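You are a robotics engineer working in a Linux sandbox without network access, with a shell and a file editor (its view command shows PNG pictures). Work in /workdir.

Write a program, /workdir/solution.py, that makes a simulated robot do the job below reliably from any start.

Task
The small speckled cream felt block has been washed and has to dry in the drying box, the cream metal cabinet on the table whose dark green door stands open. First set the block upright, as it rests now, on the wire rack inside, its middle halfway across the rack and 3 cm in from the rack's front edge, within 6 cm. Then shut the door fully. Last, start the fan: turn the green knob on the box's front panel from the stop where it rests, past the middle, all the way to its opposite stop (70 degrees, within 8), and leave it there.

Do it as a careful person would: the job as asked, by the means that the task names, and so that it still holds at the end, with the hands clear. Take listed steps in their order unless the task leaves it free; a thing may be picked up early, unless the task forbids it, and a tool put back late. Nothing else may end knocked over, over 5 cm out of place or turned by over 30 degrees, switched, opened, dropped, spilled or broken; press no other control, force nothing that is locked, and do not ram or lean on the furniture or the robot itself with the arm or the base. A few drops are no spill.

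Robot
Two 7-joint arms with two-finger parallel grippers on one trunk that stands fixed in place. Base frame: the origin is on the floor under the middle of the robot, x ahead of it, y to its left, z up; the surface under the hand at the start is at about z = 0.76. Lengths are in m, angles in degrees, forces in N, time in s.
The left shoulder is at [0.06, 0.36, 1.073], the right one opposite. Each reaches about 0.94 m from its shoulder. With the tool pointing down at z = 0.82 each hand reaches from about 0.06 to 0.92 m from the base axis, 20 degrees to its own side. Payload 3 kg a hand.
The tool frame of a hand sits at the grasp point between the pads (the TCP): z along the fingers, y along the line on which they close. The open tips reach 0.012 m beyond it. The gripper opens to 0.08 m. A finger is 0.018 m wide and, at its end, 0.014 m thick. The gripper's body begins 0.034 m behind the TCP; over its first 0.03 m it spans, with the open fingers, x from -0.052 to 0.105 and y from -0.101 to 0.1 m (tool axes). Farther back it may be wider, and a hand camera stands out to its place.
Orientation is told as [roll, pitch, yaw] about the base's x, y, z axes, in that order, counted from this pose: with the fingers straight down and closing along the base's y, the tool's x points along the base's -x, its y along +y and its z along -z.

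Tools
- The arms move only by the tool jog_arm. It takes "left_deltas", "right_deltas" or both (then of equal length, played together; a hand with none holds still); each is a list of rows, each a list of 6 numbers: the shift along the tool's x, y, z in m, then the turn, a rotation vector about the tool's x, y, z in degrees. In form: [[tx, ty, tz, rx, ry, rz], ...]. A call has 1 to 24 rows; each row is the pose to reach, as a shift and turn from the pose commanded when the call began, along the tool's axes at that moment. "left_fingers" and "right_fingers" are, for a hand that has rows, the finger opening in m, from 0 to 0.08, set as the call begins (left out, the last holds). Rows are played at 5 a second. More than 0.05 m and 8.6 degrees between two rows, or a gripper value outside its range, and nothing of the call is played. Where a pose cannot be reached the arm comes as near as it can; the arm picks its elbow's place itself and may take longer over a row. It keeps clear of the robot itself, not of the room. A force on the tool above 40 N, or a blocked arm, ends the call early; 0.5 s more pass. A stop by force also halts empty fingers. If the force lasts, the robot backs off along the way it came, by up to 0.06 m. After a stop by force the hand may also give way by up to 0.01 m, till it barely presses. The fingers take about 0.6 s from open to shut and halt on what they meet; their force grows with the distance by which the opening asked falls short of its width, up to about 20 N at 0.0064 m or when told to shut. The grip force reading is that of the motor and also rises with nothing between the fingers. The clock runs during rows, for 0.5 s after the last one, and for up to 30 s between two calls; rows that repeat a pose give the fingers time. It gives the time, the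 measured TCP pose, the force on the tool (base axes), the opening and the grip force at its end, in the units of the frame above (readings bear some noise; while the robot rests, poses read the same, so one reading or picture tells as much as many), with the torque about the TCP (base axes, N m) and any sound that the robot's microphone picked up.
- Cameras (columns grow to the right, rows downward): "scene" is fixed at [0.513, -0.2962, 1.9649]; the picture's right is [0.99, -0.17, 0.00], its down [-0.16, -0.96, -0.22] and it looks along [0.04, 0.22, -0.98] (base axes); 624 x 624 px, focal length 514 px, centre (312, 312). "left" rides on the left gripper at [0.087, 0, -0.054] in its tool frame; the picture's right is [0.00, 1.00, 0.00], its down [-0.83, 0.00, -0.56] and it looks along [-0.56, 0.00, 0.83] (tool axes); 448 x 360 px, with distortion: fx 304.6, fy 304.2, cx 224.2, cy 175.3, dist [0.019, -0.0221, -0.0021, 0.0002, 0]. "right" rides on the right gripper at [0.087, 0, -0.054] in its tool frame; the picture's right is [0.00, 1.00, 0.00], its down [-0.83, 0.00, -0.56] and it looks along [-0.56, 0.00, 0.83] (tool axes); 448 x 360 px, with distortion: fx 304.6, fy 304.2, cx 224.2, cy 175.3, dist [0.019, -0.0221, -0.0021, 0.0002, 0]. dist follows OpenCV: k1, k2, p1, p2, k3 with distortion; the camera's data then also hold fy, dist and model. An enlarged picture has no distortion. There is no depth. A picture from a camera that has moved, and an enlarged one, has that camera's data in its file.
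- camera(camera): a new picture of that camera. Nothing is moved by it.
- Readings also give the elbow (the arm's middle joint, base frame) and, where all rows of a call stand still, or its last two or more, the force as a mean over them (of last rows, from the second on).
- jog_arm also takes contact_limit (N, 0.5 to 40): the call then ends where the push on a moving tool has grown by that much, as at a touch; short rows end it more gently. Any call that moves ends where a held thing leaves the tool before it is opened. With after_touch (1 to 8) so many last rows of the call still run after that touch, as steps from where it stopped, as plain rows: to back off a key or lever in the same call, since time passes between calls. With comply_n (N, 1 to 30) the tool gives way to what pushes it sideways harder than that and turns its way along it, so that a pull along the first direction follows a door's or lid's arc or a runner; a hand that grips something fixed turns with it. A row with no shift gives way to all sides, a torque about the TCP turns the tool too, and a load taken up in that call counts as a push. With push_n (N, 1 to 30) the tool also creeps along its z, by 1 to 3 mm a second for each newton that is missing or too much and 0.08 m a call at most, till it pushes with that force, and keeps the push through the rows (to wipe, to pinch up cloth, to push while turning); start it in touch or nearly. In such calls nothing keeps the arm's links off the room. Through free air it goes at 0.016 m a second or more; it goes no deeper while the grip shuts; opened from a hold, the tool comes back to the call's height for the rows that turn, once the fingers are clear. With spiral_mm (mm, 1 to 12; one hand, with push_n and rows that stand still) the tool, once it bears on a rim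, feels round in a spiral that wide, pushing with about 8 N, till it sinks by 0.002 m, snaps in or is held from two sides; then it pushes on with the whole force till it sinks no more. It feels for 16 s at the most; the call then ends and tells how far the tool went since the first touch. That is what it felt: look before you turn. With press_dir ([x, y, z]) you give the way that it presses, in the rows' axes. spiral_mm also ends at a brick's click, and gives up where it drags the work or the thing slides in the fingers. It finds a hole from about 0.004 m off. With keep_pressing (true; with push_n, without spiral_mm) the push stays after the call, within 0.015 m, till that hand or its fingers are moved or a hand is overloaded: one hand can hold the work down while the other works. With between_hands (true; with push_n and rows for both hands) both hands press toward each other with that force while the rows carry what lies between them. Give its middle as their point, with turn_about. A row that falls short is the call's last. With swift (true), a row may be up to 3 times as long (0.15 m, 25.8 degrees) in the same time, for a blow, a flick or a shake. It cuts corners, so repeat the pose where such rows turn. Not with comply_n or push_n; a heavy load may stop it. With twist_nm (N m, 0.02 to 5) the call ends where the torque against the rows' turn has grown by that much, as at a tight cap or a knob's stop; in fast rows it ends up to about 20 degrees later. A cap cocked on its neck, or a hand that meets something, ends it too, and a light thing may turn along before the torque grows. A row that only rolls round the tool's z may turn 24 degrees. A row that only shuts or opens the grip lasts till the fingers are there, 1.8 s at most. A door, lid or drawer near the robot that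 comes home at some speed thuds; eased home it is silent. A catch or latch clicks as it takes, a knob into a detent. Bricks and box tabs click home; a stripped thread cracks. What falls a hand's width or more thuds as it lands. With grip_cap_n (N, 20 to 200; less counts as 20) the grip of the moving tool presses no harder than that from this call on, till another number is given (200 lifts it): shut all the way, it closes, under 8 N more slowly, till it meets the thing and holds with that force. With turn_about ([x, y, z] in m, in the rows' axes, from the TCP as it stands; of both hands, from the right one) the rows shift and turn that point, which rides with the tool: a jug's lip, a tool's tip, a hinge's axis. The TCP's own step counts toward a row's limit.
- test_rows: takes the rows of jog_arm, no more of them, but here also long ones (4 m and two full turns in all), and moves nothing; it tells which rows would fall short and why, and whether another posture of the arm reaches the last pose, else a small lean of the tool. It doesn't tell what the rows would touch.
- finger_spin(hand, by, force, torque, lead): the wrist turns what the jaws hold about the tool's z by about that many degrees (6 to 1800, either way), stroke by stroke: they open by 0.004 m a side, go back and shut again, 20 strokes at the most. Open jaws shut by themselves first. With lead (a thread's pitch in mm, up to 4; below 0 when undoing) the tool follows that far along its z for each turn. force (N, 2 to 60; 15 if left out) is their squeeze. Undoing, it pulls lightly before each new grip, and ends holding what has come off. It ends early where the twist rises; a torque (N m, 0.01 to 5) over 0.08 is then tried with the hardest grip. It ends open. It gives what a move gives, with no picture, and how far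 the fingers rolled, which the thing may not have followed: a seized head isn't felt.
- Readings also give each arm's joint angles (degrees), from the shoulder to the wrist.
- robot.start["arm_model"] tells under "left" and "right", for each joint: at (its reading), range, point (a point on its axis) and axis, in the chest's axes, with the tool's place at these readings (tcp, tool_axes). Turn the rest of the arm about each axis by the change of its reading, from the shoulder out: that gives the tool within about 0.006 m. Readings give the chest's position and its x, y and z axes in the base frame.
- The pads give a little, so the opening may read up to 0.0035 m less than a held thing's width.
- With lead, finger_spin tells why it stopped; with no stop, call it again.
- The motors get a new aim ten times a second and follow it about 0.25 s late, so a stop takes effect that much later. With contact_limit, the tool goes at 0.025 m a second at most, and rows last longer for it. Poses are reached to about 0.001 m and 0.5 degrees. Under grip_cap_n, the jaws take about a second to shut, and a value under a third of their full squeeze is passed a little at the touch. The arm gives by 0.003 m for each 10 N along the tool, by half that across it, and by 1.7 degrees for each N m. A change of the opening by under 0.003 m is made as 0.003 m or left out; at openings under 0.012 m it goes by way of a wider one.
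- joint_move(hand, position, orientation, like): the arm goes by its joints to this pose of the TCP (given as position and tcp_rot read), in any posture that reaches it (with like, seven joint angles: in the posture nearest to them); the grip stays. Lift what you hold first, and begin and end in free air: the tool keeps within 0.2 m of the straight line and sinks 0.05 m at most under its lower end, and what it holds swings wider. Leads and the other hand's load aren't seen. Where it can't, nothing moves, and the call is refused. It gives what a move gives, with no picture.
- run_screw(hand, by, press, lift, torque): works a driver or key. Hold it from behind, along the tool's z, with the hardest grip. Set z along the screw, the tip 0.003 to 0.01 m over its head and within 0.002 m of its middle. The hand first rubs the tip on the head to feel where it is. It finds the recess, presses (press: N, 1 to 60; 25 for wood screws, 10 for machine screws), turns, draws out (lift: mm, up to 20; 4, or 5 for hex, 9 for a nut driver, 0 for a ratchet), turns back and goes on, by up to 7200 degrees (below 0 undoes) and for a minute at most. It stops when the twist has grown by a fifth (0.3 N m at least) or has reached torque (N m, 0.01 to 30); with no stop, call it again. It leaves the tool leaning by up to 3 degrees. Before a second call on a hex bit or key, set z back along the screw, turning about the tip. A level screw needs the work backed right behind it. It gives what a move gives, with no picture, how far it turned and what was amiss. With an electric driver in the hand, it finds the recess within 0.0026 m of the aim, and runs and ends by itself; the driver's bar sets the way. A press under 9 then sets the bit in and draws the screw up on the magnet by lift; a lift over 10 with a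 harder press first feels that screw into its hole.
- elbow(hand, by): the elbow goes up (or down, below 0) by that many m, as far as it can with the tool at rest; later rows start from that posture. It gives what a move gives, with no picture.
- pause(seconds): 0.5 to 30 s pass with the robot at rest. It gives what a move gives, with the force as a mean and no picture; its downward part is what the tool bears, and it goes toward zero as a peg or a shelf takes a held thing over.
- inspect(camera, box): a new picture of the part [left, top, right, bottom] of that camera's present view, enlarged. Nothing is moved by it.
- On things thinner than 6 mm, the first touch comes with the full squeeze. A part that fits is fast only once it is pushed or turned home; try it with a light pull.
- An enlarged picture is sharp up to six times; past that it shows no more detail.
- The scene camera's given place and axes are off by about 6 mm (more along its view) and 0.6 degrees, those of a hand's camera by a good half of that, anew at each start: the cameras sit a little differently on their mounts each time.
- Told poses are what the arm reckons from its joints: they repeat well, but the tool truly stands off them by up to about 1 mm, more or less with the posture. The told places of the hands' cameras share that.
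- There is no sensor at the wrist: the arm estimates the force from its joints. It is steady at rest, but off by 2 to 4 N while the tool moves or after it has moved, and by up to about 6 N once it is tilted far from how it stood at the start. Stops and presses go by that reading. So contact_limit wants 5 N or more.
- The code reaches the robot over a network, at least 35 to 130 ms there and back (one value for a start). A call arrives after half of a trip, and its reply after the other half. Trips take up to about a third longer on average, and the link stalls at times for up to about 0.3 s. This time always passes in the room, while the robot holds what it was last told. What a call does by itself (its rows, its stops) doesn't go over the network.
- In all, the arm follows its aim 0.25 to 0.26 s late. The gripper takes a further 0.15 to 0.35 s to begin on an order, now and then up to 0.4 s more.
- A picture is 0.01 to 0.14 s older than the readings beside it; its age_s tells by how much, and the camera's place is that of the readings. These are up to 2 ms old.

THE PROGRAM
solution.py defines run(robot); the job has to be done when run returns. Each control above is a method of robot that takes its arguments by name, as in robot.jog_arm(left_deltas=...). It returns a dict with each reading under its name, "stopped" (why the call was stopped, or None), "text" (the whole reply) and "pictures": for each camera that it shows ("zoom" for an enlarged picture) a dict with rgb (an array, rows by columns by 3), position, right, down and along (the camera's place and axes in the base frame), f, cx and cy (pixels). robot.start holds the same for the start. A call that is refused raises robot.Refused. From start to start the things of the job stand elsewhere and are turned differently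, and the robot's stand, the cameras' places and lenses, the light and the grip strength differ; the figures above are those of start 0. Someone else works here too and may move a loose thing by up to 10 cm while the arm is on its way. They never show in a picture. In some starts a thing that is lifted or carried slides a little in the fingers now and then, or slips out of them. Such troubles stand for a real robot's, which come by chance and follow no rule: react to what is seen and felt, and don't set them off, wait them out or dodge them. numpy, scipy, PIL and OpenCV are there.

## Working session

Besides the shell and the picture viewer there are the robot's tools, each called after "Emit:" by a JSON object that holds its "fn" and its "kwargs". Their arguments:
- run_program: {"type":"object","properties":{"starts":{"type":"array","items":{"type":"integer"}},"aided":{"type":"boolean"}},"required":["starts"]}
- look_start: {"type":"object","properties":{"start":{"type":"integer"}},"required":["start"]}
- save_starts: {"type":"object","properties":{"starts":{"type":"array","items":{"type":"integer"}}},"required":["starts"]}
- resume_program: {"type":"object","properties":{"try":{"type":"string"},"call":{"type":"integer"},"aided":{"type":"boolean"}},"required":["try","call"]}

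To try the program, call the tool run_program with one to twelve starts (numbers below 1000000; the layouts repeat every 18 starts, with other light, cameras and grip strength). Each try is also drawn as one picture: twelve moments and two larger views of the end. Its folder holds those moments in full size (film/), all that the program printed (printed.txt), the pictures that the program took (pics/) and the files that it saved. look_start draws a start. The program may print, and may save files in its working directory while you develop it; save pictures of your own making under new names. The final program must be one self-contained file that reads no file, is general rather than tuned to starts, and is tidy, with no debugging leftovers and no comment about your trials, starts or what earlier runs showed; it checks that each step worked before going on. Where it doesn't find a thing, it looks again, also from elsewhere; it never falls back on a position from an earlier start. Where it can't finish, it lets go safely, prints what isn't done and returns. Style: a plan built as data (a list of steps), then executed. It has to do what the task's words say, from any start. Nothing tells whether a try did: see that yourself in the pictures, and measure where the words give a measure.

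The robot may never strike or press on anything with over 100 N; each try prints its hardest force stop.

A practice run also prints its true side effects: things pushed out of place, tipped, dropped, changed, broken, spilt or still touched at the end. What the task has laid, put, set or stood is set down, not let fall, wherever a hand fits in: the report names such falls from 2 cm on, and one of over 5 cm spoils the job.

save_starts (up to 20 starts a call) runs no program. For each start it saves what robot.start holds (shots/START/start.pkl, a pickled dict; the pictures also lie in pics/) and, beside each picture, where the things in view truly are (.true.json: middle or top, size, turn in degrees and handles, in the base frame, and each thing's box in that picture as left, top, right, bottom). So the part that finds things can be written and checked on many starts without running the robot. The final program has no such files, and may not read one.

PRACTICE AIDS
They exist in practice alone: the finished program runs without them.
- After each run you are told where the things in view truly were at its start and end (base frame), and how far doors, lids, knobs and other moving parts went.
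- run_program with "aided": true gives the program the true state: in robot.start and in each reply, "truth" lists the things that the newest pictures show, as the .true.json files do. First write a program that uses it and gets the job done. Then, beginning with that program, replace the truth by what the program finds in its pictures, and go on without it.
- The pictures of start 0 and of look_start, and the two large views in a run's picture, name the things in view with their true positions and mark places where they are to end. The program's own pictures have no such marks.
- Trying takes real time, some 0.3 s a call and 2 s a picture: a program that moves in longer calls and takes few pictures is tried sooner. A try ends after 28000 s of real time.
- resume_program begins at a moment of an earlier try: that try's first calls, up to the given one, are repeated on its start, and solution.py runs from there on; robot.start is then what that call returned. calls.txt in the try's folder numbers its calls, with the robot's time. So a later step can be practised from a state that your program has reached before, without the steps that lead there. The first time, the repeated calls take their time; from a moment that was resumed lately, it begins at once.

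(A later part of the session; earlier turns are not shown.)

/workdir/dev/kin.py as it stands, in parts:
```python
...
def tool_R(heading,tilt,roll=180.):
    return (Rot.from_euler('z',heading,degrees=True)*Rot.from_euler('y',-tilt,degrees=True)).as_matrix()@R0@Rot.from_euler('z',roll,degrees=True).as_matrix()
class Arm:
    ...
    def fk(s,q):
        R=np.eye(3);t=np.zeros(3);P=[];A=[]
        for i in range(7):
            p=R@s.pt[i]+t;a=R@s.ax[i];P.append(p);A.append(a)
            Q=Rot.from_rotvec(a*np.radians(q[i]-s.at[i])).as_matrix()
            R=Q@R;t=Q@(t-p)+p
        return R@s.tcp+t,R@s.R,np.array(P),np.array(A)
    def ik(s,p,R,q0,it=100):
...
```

```bash
cd /workdir; ls -R runs/003_start8; cat runs/003_start8/calls.txt | cut -c1-150
```

```text
runs/003_start8:
calls.txt
film
film.png
p01.pkl
p02.pkl
p03.pkl
p04.pkl
p05.pkl
p06.pkl
p07.pkl
p08.pkl
p09.pkl
p10.pkl
p11.pkl
p12.pkl
p13.pkl
p14.pkl
p15.pkl
pics
printed.txt
solution.py

runs/003_start8/film:
00_0s.png
01_3s.png
02_3s.png
03_8s.png
04_8s.png
05_17s.png
06_17s.png
07_23s.png
08_23s.png
09_26s.png
10_26s.png
11_26s.png

runs/003_start8/pics:
000_left.json
000_left.png
000_right.json
000_right.png
000_scene.json
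000_scene.png
002_zoom.json
002_zoom.png
003_scene.json
003_scene.png
004_zoom.json
004_zoom.png
006_right.json
006_right.png
007_zoom.json
007_zoom.png
008_zoom.json
008_zoom.png
009_zoom.json
009_zoom.png
011_right.json
011_right.png
012_zoom.json
012_zoom.png
015_right.json
015_right.png
017_left.json
017_left.png
018_zoom.json
018_zoom.png
024_right.json
024_right.png
026_left.json
026_left.png
027_zoom.json
027_zoom.png
028_scene.json
028_scene.png
1 2.6 s jog_arm
2 2.7 s inspect
3 2.8 s camera
4 2.9 s inspect
5 4.6 s jog_arm
6 4.7 s camera
7 4.8 s inspect
8 4.9 s inspect
9 4.9 s inspect
10 7.6 s jog_arm
11 7.7 s camera
12 7.8 s inspect
13 9.2 s jog_arm
14 9.3 s camera
15 12.4 s jog_arm
16 12.5 s camera
17 12.6 s inspect
18 16.6 s jog_arm
19 19.6 s jog_arm
20 22.8 s jog_arm
21 22.9 s camera
22 25.6 s jog_arm
23 25.7 s camera
24 25.8 s inspect
25 25.9 s camera
```

View /workdir/runs/003_start8/film.png

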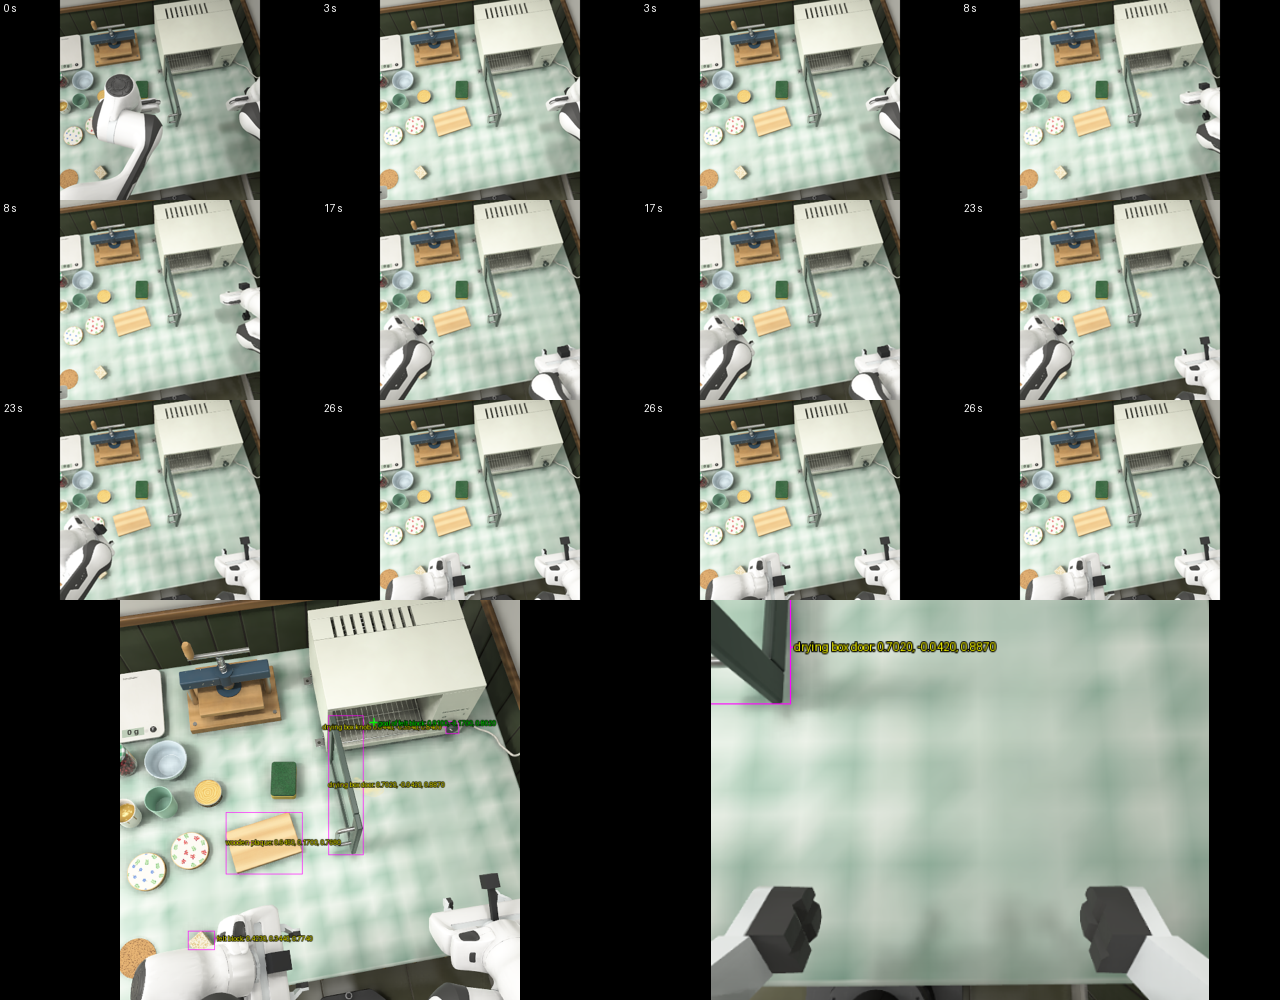

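```bash
cd /workdir; cat > dev/mont.py <<'E'
import sys
from PIL import Image, ImageDraw
out=sys.argv[1];cols=int(sys.argv[2]);fs=sys.argv[3:]
ims=[Image.open(f).convert('RGB') for f in fs]
w=max(i.width for i in ims);h=max(i.height for i in ims)
M=Image.new('RGB',(w*cols,h*((len(ims)+cols-1)//cols)))
for k,i in enumerate(ims):
    ImageDraw.Draw(i).text((2,2),fs[k].split('/')[-1] if len(set(f.split('/')[-1] for f in fs))==len(fs) else fs[k],fill=(255,0,0))
    M.paste(i,((k%cols)*w,(k//cols)*h))
M.save(out)
E
cd runs/003_start8/pics; python3 /workdir/dev/mont.py /workdir/pics/m.png 3 002_zoom.png 004_zoom.png 007_zoom.png 008_zoom.png 009_zoom.png 011_right.png 012_zoom.png 015_right.png 017_left.png 018_zoom.png 026_left.png 027_zoom.png
```

```text
(no output)
```

View /workdir/pics/m.png

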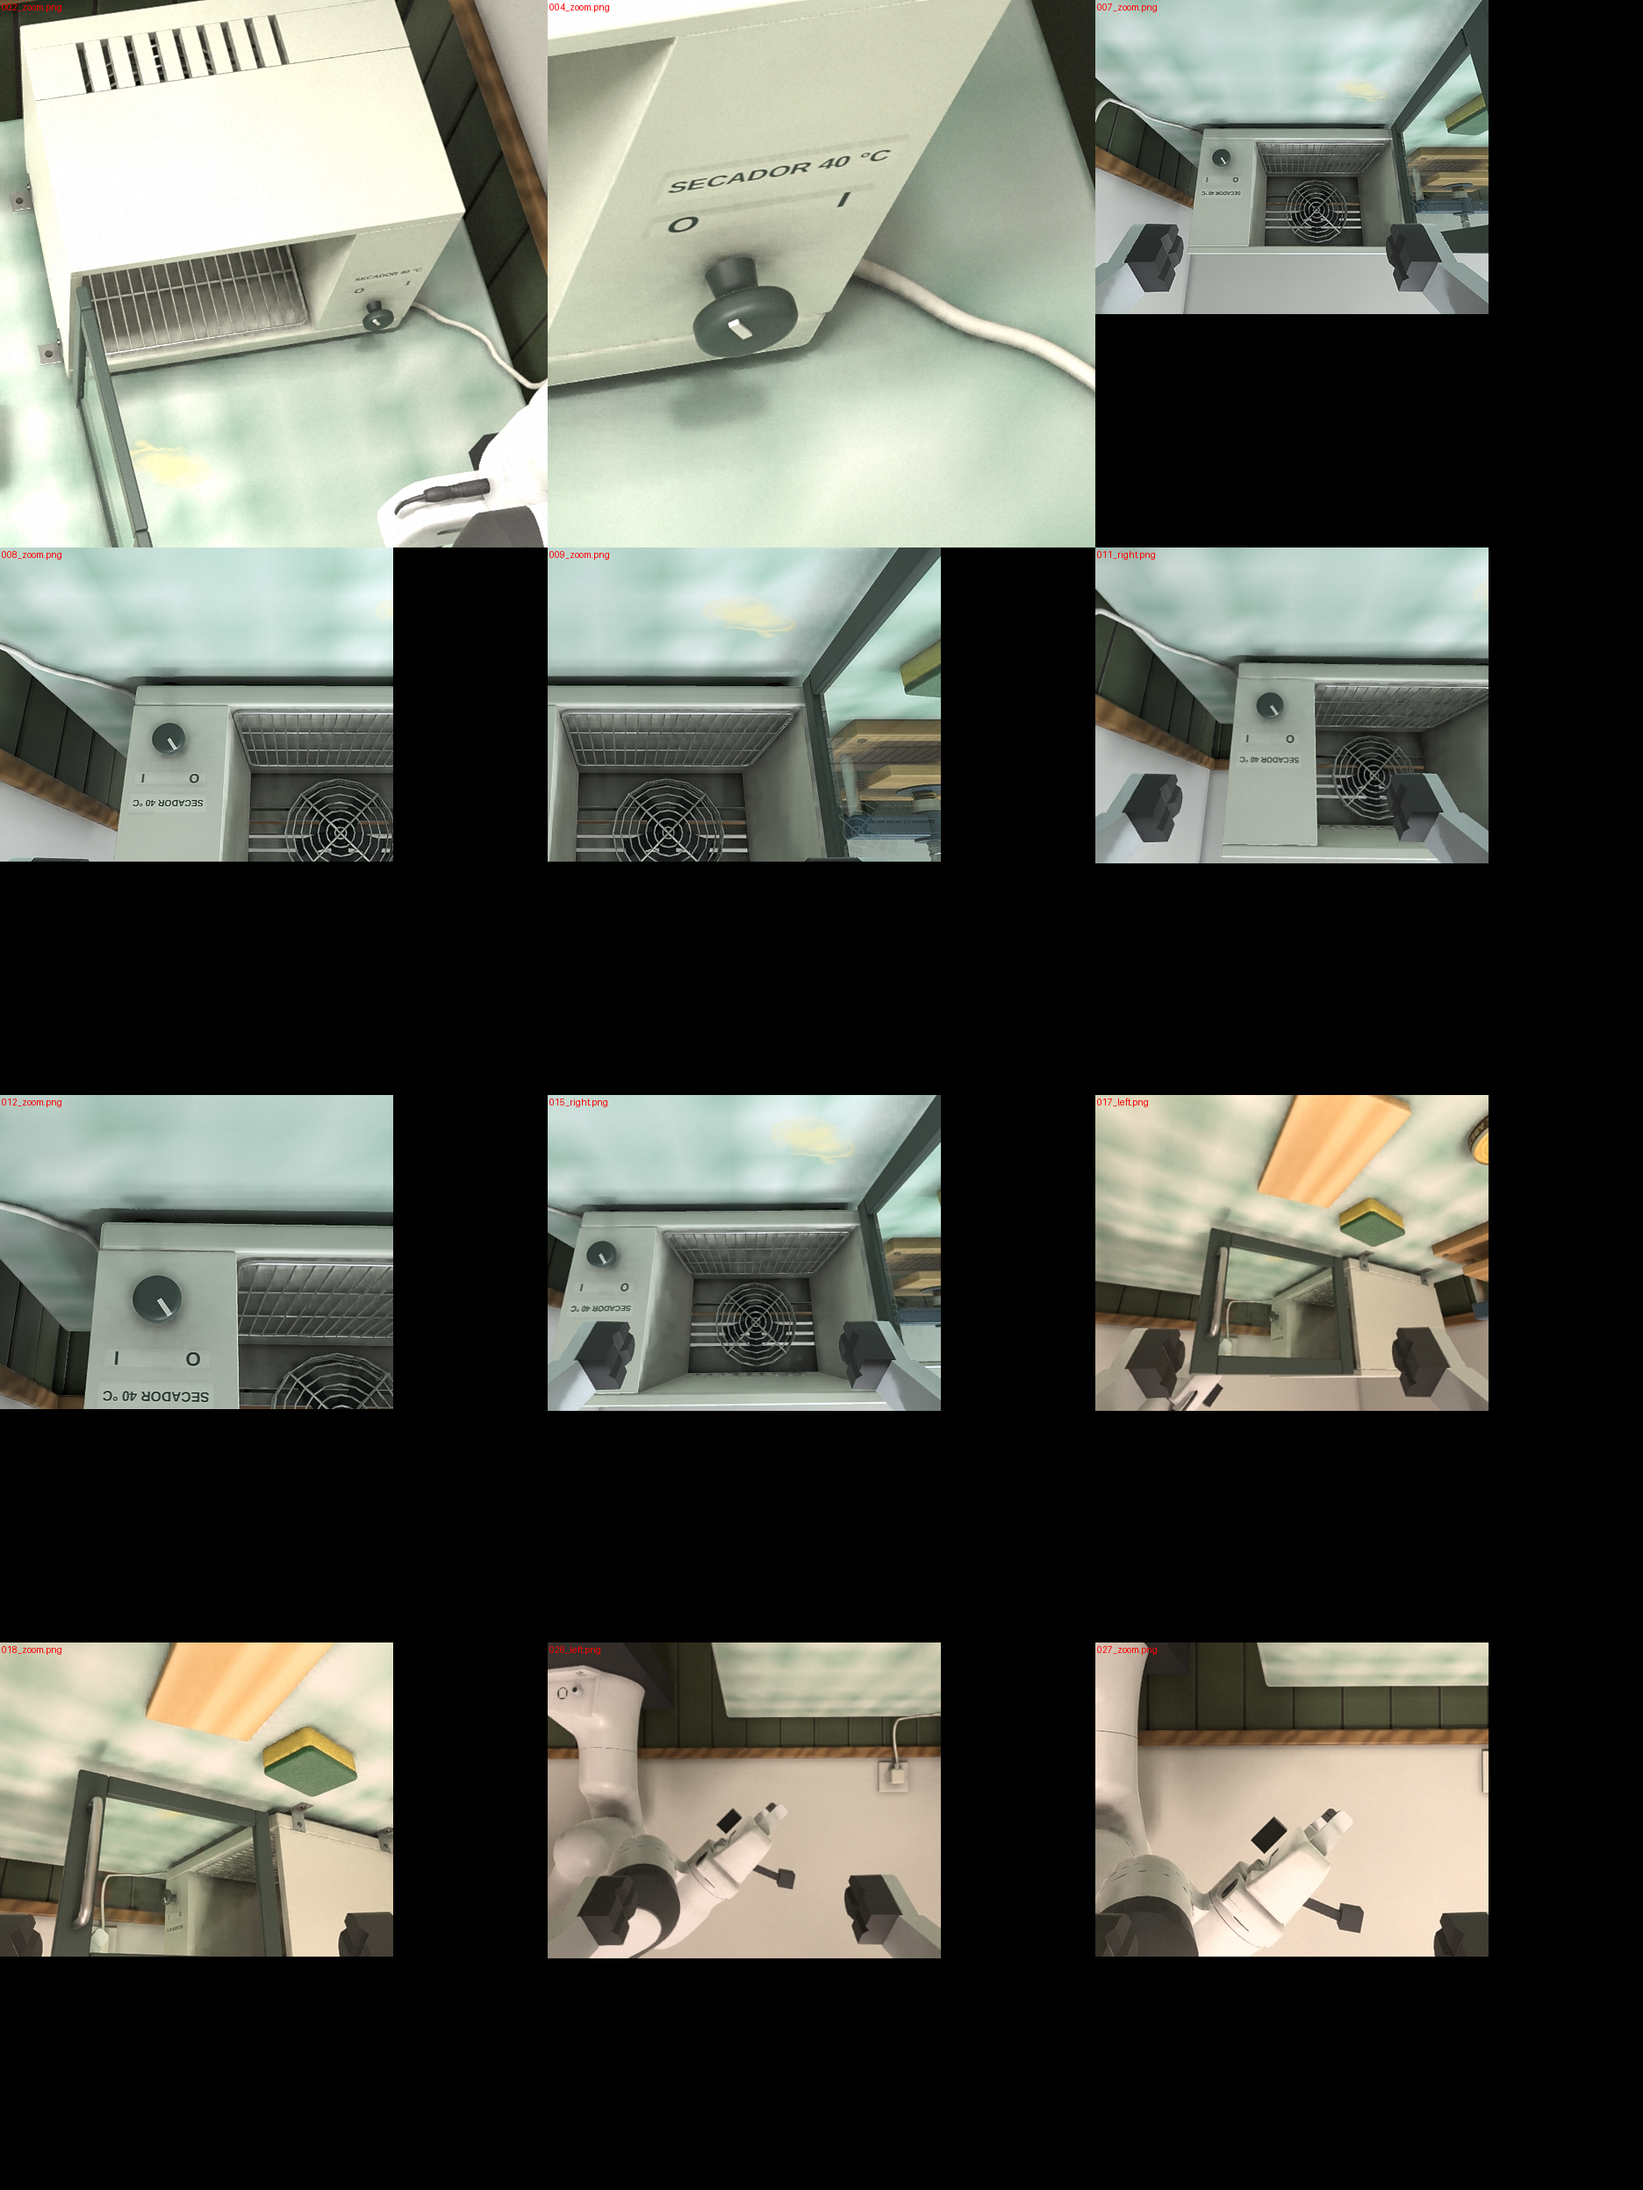

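```bash
cd /workdir; cat > dev/vis.py <<'E'
import numpy as np, cv2, json, pickle
from PIL import Image
def load(path):
    p=json.load(open(path+'.json')); p={k:(np.array(v) if isinstance(v,list) else v) for k,v in p.items()}
    p['rgb']=np.array(Image.open(path+'.png').convert('RGB')); return p
def proj(p,X):
    d=np.asarray(X,float)-p['position']; z=d@p['along']; x=d@p['right']/z; y=d@p['down']/z
    if p.get('dist') is not None:
        k1,k2,p1,p2,k3=p['dist']; r=x*x+y*y; g=1+r*(k1+r*(k2+r*k3))
        x,y=x*g+2*p1*x*y+p2*(r+2*x*x),y*g+p1*(r+2*y*y)+2*p2*x*y
    return np.stack([p['cx']+p['f']*x,p['cy']+p.get('fy',p['f'])*y],-1)
def ray(p,uv):
    x=(uv[0]-p['cx'])/p['f'];y=(uv[1]-p['cy'])/p.get('fy',p['f'])
    if p.get('dist') is not None:
        x,y=cv2.undistortPoints(np.array([[[x,y]]]),np.eye(3),np.array(p['dist']))[0,0]
    d=p['along']+x*p['right']+y*p['down'];return d/np.linalg.norm(d)
def rect(p,O,U,V,ur,vr,res,grid=0.02):
    u=np.arange(ur[0],ur[1],res);v=np.arange(vr[0],vr[1],res)
    X=np.array(O)+u[None,:,None]*np.array(U)+v[:,None,None]*np.array(V)
    m=proj(p,X).astype(np.float32)
    im=cv2.remap(p['rgb'],m[...,0],m[...,1],cv2.INTER_CUBIC)
    if grid:
        for a in np.arange(np.ceil(ur[0]/grid)*grid,ur[1],grid):
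            i=int(round((a-ur[0])/res)); cv2.putText(im,'%d'%round(a*100),(i-8,12),0,0.35,(255,0,0))
            for b in np.arange(np.ceil(vr[0]/grid)*grid,vr[1],grid):
                j=int(round((b-vr[0])/res)); cv2.circle(im,(i,j),1,(255,0,0),-1)
                cv2.putText(im,'%d'%round(b*100),(0,j+4),0,0.35,(255,0,0))
    return im
E
cd dev; python3 - <<'E'
from vis import *
D='../runs/003_start8/pics/'
ims=[rect(load(D+n),[0.86,-0.032,0.76],[0,-1,0],[0,0,-1],(-0.06,0.42),(-0.3,0.03),0.0006) for n in ['002_zoom','007_zoom','011_right','015_right']]
Image.fromarray(np.vstack([np.hstack(ims[:2]),np.hstack(ims[2:])])).save('../pics/m.png')
E
```

```text
(no output)
```

View /workdir/pics/m.png

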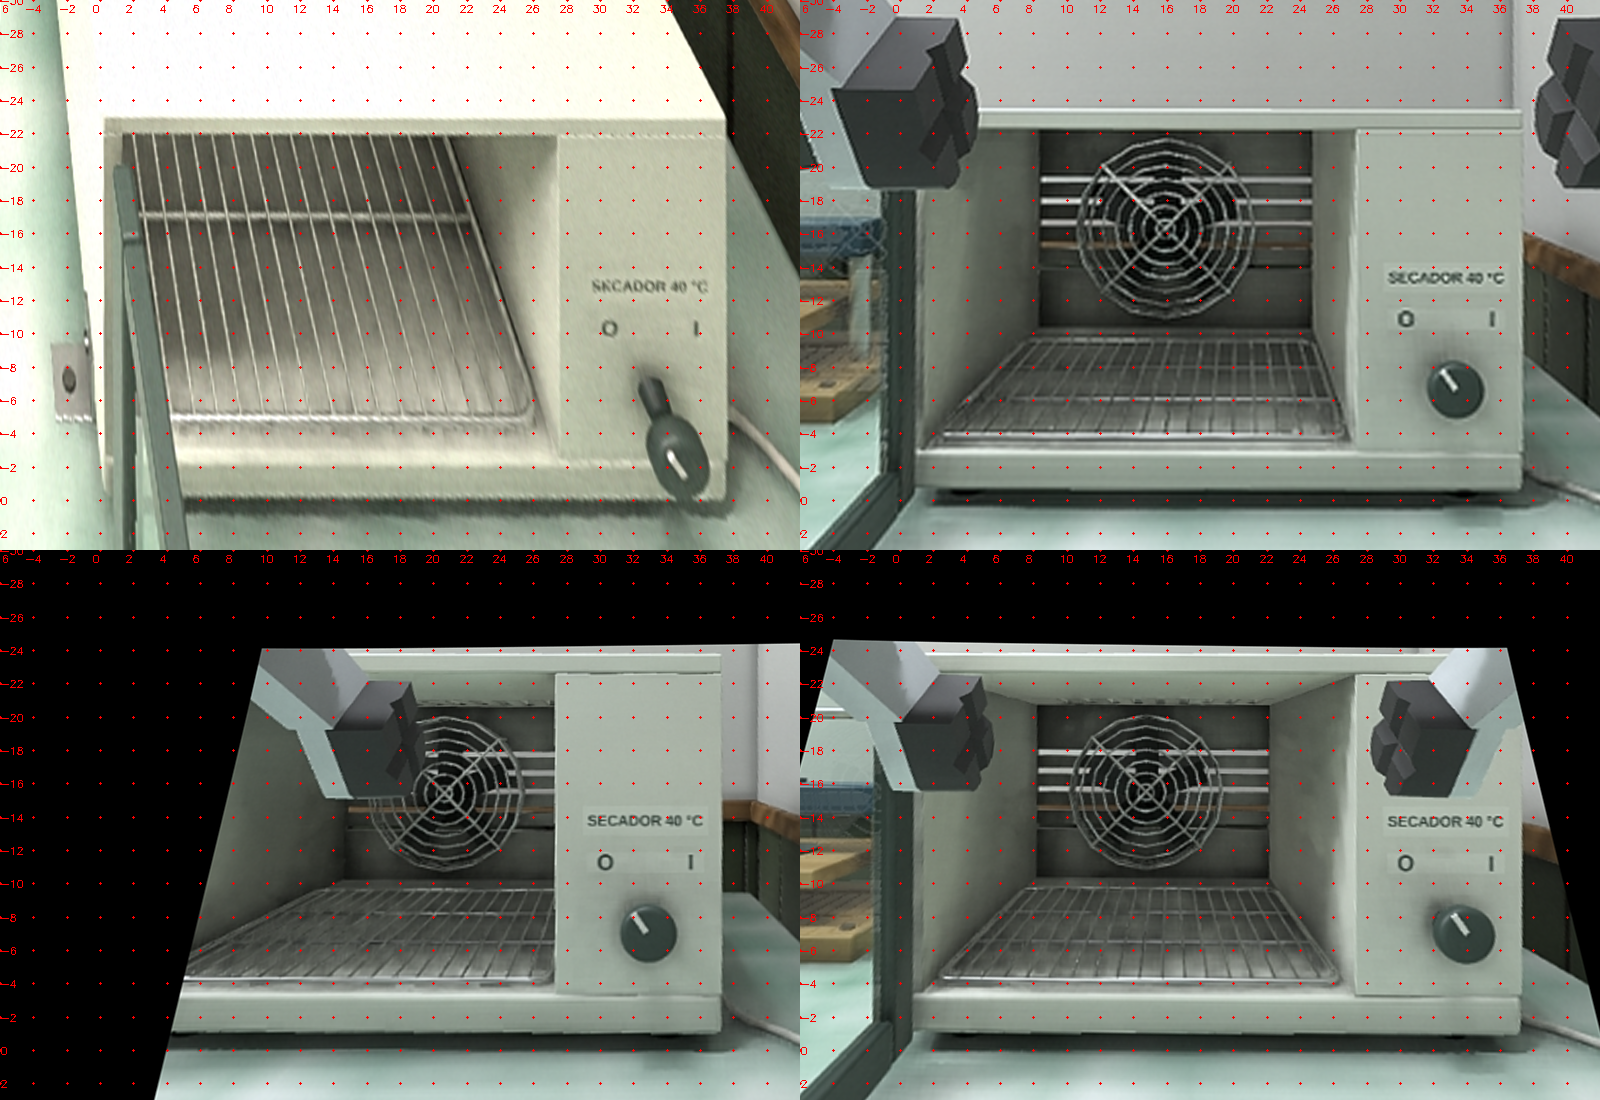

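```bash
cd /workdir/dev; python3 - <<'E'
from vis import *
from kin import *
D='../runs/003_start8/pics/'
R=tool_R(0,45,-179)
a=rect(load(D+'027_zoom'),[0.396,-0.232,1.0],R[:,2],-R[:,0],(-0.36,0.04),(-0.16,0.16),0.0005)
an=np.radians(88)
dirn=np.array([-np.sin(an),-np.cos(an),0])
b=rect(load(D+'017_left'),[0.846,-0.032,0.76],dirn,[0,0,-1],(-0.06,0.34),(-0.29,0.03),0.0005)
c=rect(load(D+'002_zoom'),[0.846,-0.032,1.0],[0,-1,0],[-1,0,0],(-0.02,0.38),(-0.3,0.02),0.0005)
d=rect(load(D+'003_scene'),[0.846,-0.032,0.99],[0,-1,0],[-1,0,0],(-0.12,0.28),(-0.02,0.30),0.0005)
ims=[x[:640,:800] for x in (a,b,c,d)]
Image.fromarray(np.vstack([np.hstack(ims[:2]),np.hstack(ims[2:])])).save('../pics/m.png')
E
```

```text
(no output)
```

View /workdir/pics/m.png

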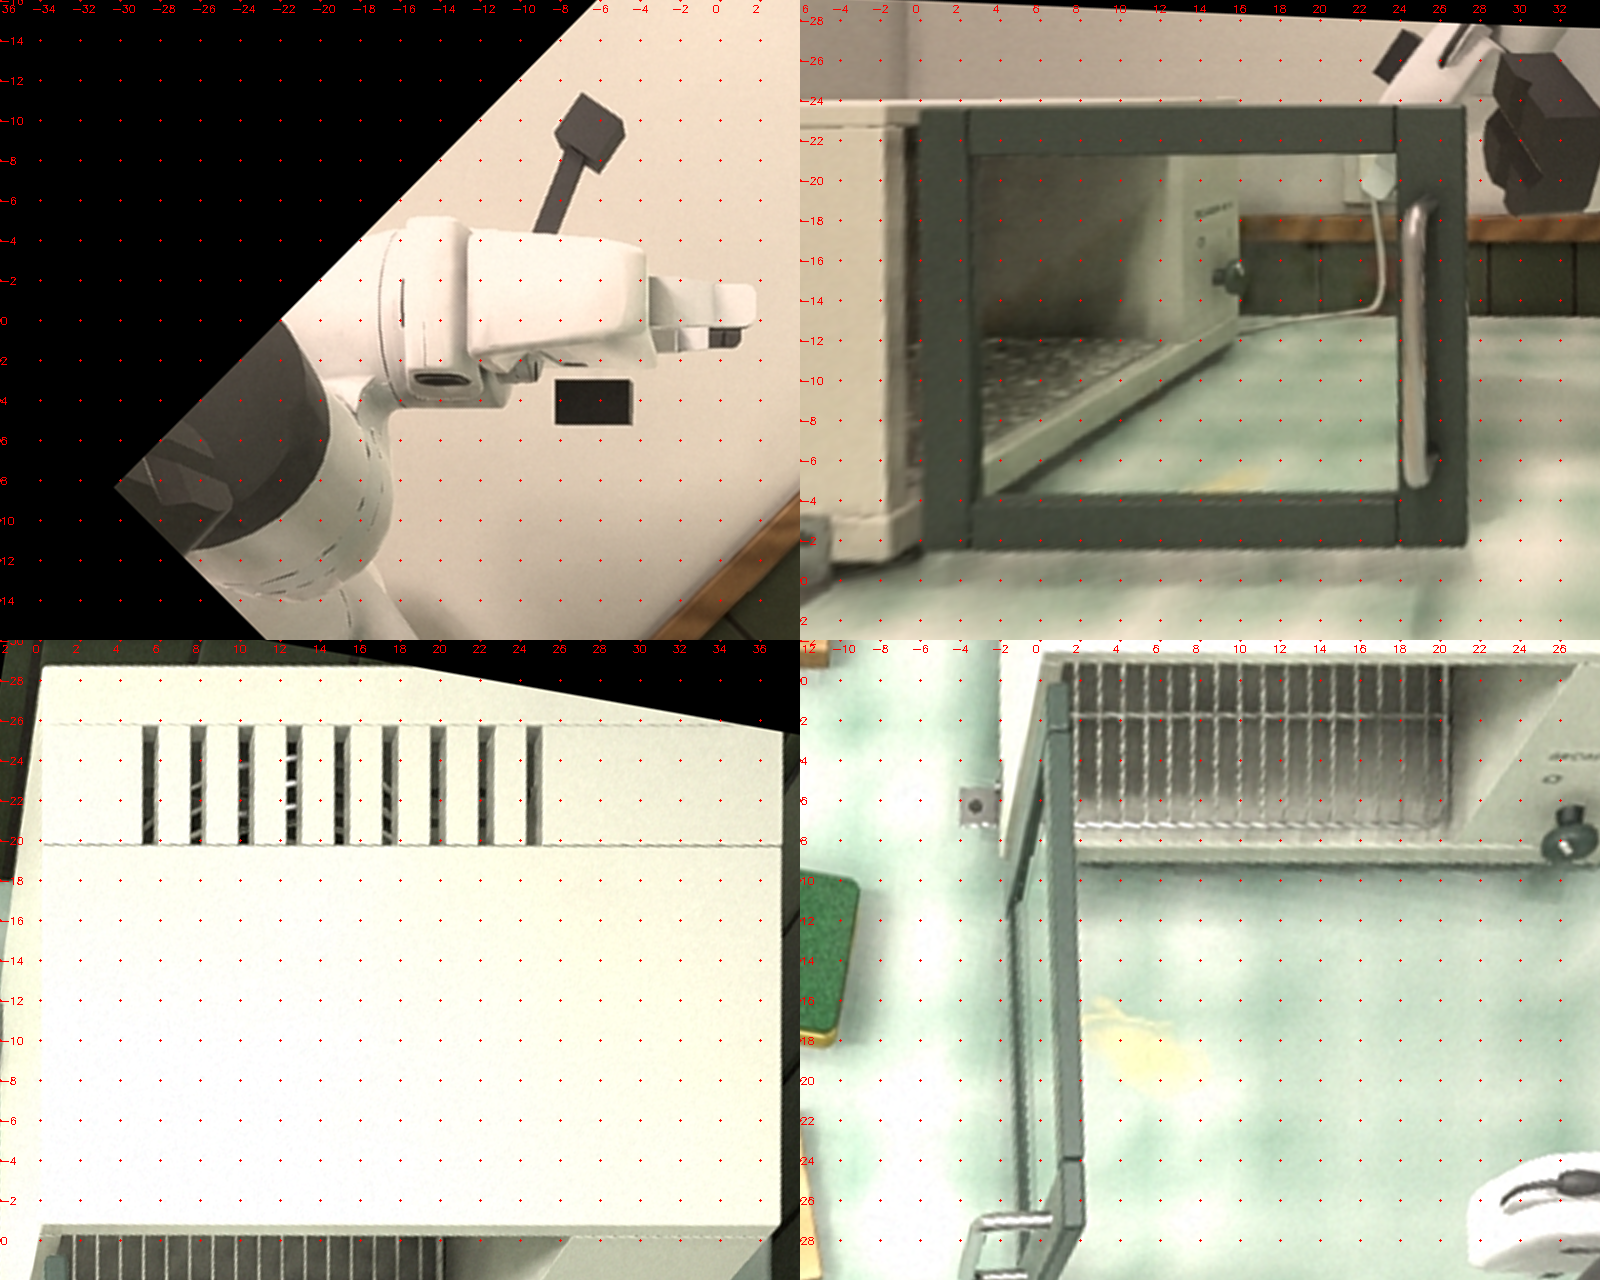

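```bash
cd /workdir/dev; python3 - <<'E'
from vis import *
from kin import *
ims=[]
for s,piv in ((12,(0.896,-0.282)),(3,(0.746,-0.132))):
    p=load(f'../shots/{s}/pics/000_scene')
    ims.append(rect(p,[*piv,0.76],[0,-1,0],[-1,0,0],(-0.8,0.8),(-0.45,1.0),0.002,0.1))
Image.fromarray(np.hstack(ims)).save('../pics/m.png')
np.set_printoptions(precision=3,suppress=True,linewidth=150)
d=pickle.load(open('../shots/0/start.pkl','rb'))
a=Arm(d,'right')
for piv in [(0.896,-0.082),(0.846,-0.032),(0.746,-0.132),(0.746,-0.332),(0.796,-0.382),(0.896,-0.282)]:
  for q5 in (150,-150):
    for back in (0.14,0.02):
        p=np.array([piv[0]-back,piv[1]-0.322,0.84])
        best=None
        q,e=a.ik(p,tool_R(0,85,180),[0,40,0,100,q5,55,0])
        x,R,P,A=a.fk(q)
        print(piv,q5,back,q.round(0),round(e,4),'elbow',P[3],'wrist',P[4])
E
```

```text
(0.896, -0.082) 150 0.14 [-51.  55.  45. 114. 162.  54. -28.] 0.0047 elbow [ 0.291 -0.549  1.206] wrist [ 0.556 -0.445  0.935]
(0.896, -0.082) 150 0.02 [-38.  69.  44.  82. 162.  39. -29.] 0.0022 elbow [ 0.343 -0.51   1.133] wrist [ 0.676 -0.446  0.935]
(0.896, -0.082) -150 0.14 [  61.   80.  -63.  114. -162.   54.   58.] 0.0024 elbow [ 0.279 -0.118  1.09 ] wrist [ 0.554 -0.329  0.904]
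(0.896, -0.082) -150 0.02 [  46.   90.  -67.   82. -162.   39.   60.] 0.0017 elbow [ 0.335 -0.187  1.044] wrist [ 0.674 -0.328  0.902]
(0.846, -0.032) 150 0.14 [-62.  64.  56. 125. 162.  59. -44.] 0.0028 elbow [ 0.262 -0.597  1.171] wrist [ 0.505 -0.415  0.921]
(0.846, -0.032) 150 0.02 [-52.  77.  59.  97. 162.  45. -49.] 0.0037 elbow [ 0.312 -0.566  1.103] wrist [ 0.625 -0.421  0.916]
(0.846, -0.032) -150 0.14 [  61.   60.  -54.  125. -162.   59.   40.] 0.0032 elbow [ 0.264 -0.132  1.187] wrist [ 0.506 -0.298  0.926]
(0.846, -0.032) -150 0.02 [  51.   74.  -57.   97. -162.   45.   45.] 0.0039 elbow [ 0.313 -0.158  1.117] wrist [ 0.625 -0.292  0.92 ]
(0.746, -0.132) 150 0.14 [-27.  29.  11. 143. 162.  75.  -2.] 0.0026 elbow [ 0.265 -0.448  1.311] wrist [ 0.407 -0.458  0.946]
(0.746, -0.132) 150 0.02 [-35.  41.  23. 120. 162.  60.  -8.] 0.0038 elbow [ 0.295 -0.486  1.261] wrist [ 0.527 -0.467  0.945]
(0.746, -0.132) -150 0.14 [  67.   72.  -59.  143. -162.   75.   57.] 0.0001 elbow [ 0.247 -0.099  1.131] wrist [ 0.404 -0.38   0.906]
(0.746, -0.132) -150 0.02 [  62.   87.  -65.  120. -162.   60.   67.] 0.0007 elbow [ 0.275 -0.115  1.055] wrist [ 0.523 -0.373  0.893]
(0.746, -0.332) 150 0.14 [-25.  36. -13. 128. 143.  76.  16.] 0.0 elbow [ 0.278 -0.482  1.283] wrist [ 0.407 -0.629  0.942]
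(0.746, -0.332) 150 0.02 [-21.  45.  -9. 107. 148.  63.  20.] 0.0 elbow [ 0.318 -0.475  1.238] wrist [ 0.527 -0.624  0.94 ]
(0.746, -0.332) -150 0.14 [  44.   97.  -65.  131. -162.   90.   77.] 0.0074 elbow [ 0.335 -0.2    1.   ] wrist [ 0.403 -0.567  0.879]
(0.746, -0.332) -150 0.02 [  38.   97.  -71.  109. -162.   75.   77.] 0.0412 elbow [ 0.353 -0.232  1.008] wrist [ 0.527 -0.564  0.889]
(0.796, -0.382) 150 0.14 [-26.  42. -13. 114. 141.  71.  22.] 0.0 elbow [ 0.296 -0.496  1.252] wrist [ 0.457 -0.671  0.939]
(0.796, -0.382) 150 0.02 [-23.  54. -10.  90. 145.  58.  27.] 0.0 elbow [ 0.335 -0.49   1.192] wrist [ 0.577 -0.664  0.936]
(0.796, -0.382) -150 0.14 [  34.   97.  -70.  118. -162.   87.   77.] 0.044 elbow [ 0.361 -0.252  1.006] wrist [ 0.458 -0.613  0.887]
(0.796, -0.382) -150 0.02 [  26.   97.  -75.   93. -162.   70.   77.] 0.0753 elbow [ 0.375 -0.297  1.013] wrist [ 0.581 -0.614  0.905]
(0.896, -0.282) 150 0.14 [-18.  46.  -6. 105. 153.  60.  17.] 0.0 elbow [ 0.326 -0.457  1.235] wrist [ 0.557 -0.579  0.942]
(0.896, -0.282) 150 0.02 [-15.  63.  -6.  72. 154.  44.  24.] 0.0 elbow [ 0.365 -0.45   1.146] wrist [ 0.677 -0.569  0.938]
(0.896, -0.282) -150 0.14 [  42.   97.  -71.  107. -162.   68.   76.] 0.0304 elbow [ 0.342 -0.208  1.008] wrist [ 0.555 -0.515  0.887]
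(0.896, -0.282) -150 0.02 [  27.   97.  -76.   74. -162.   50.   74.] 0.0608 elbow [ 0.374 -0.292  1.015] wrist [ 0.679 -0.516  0.911]
```

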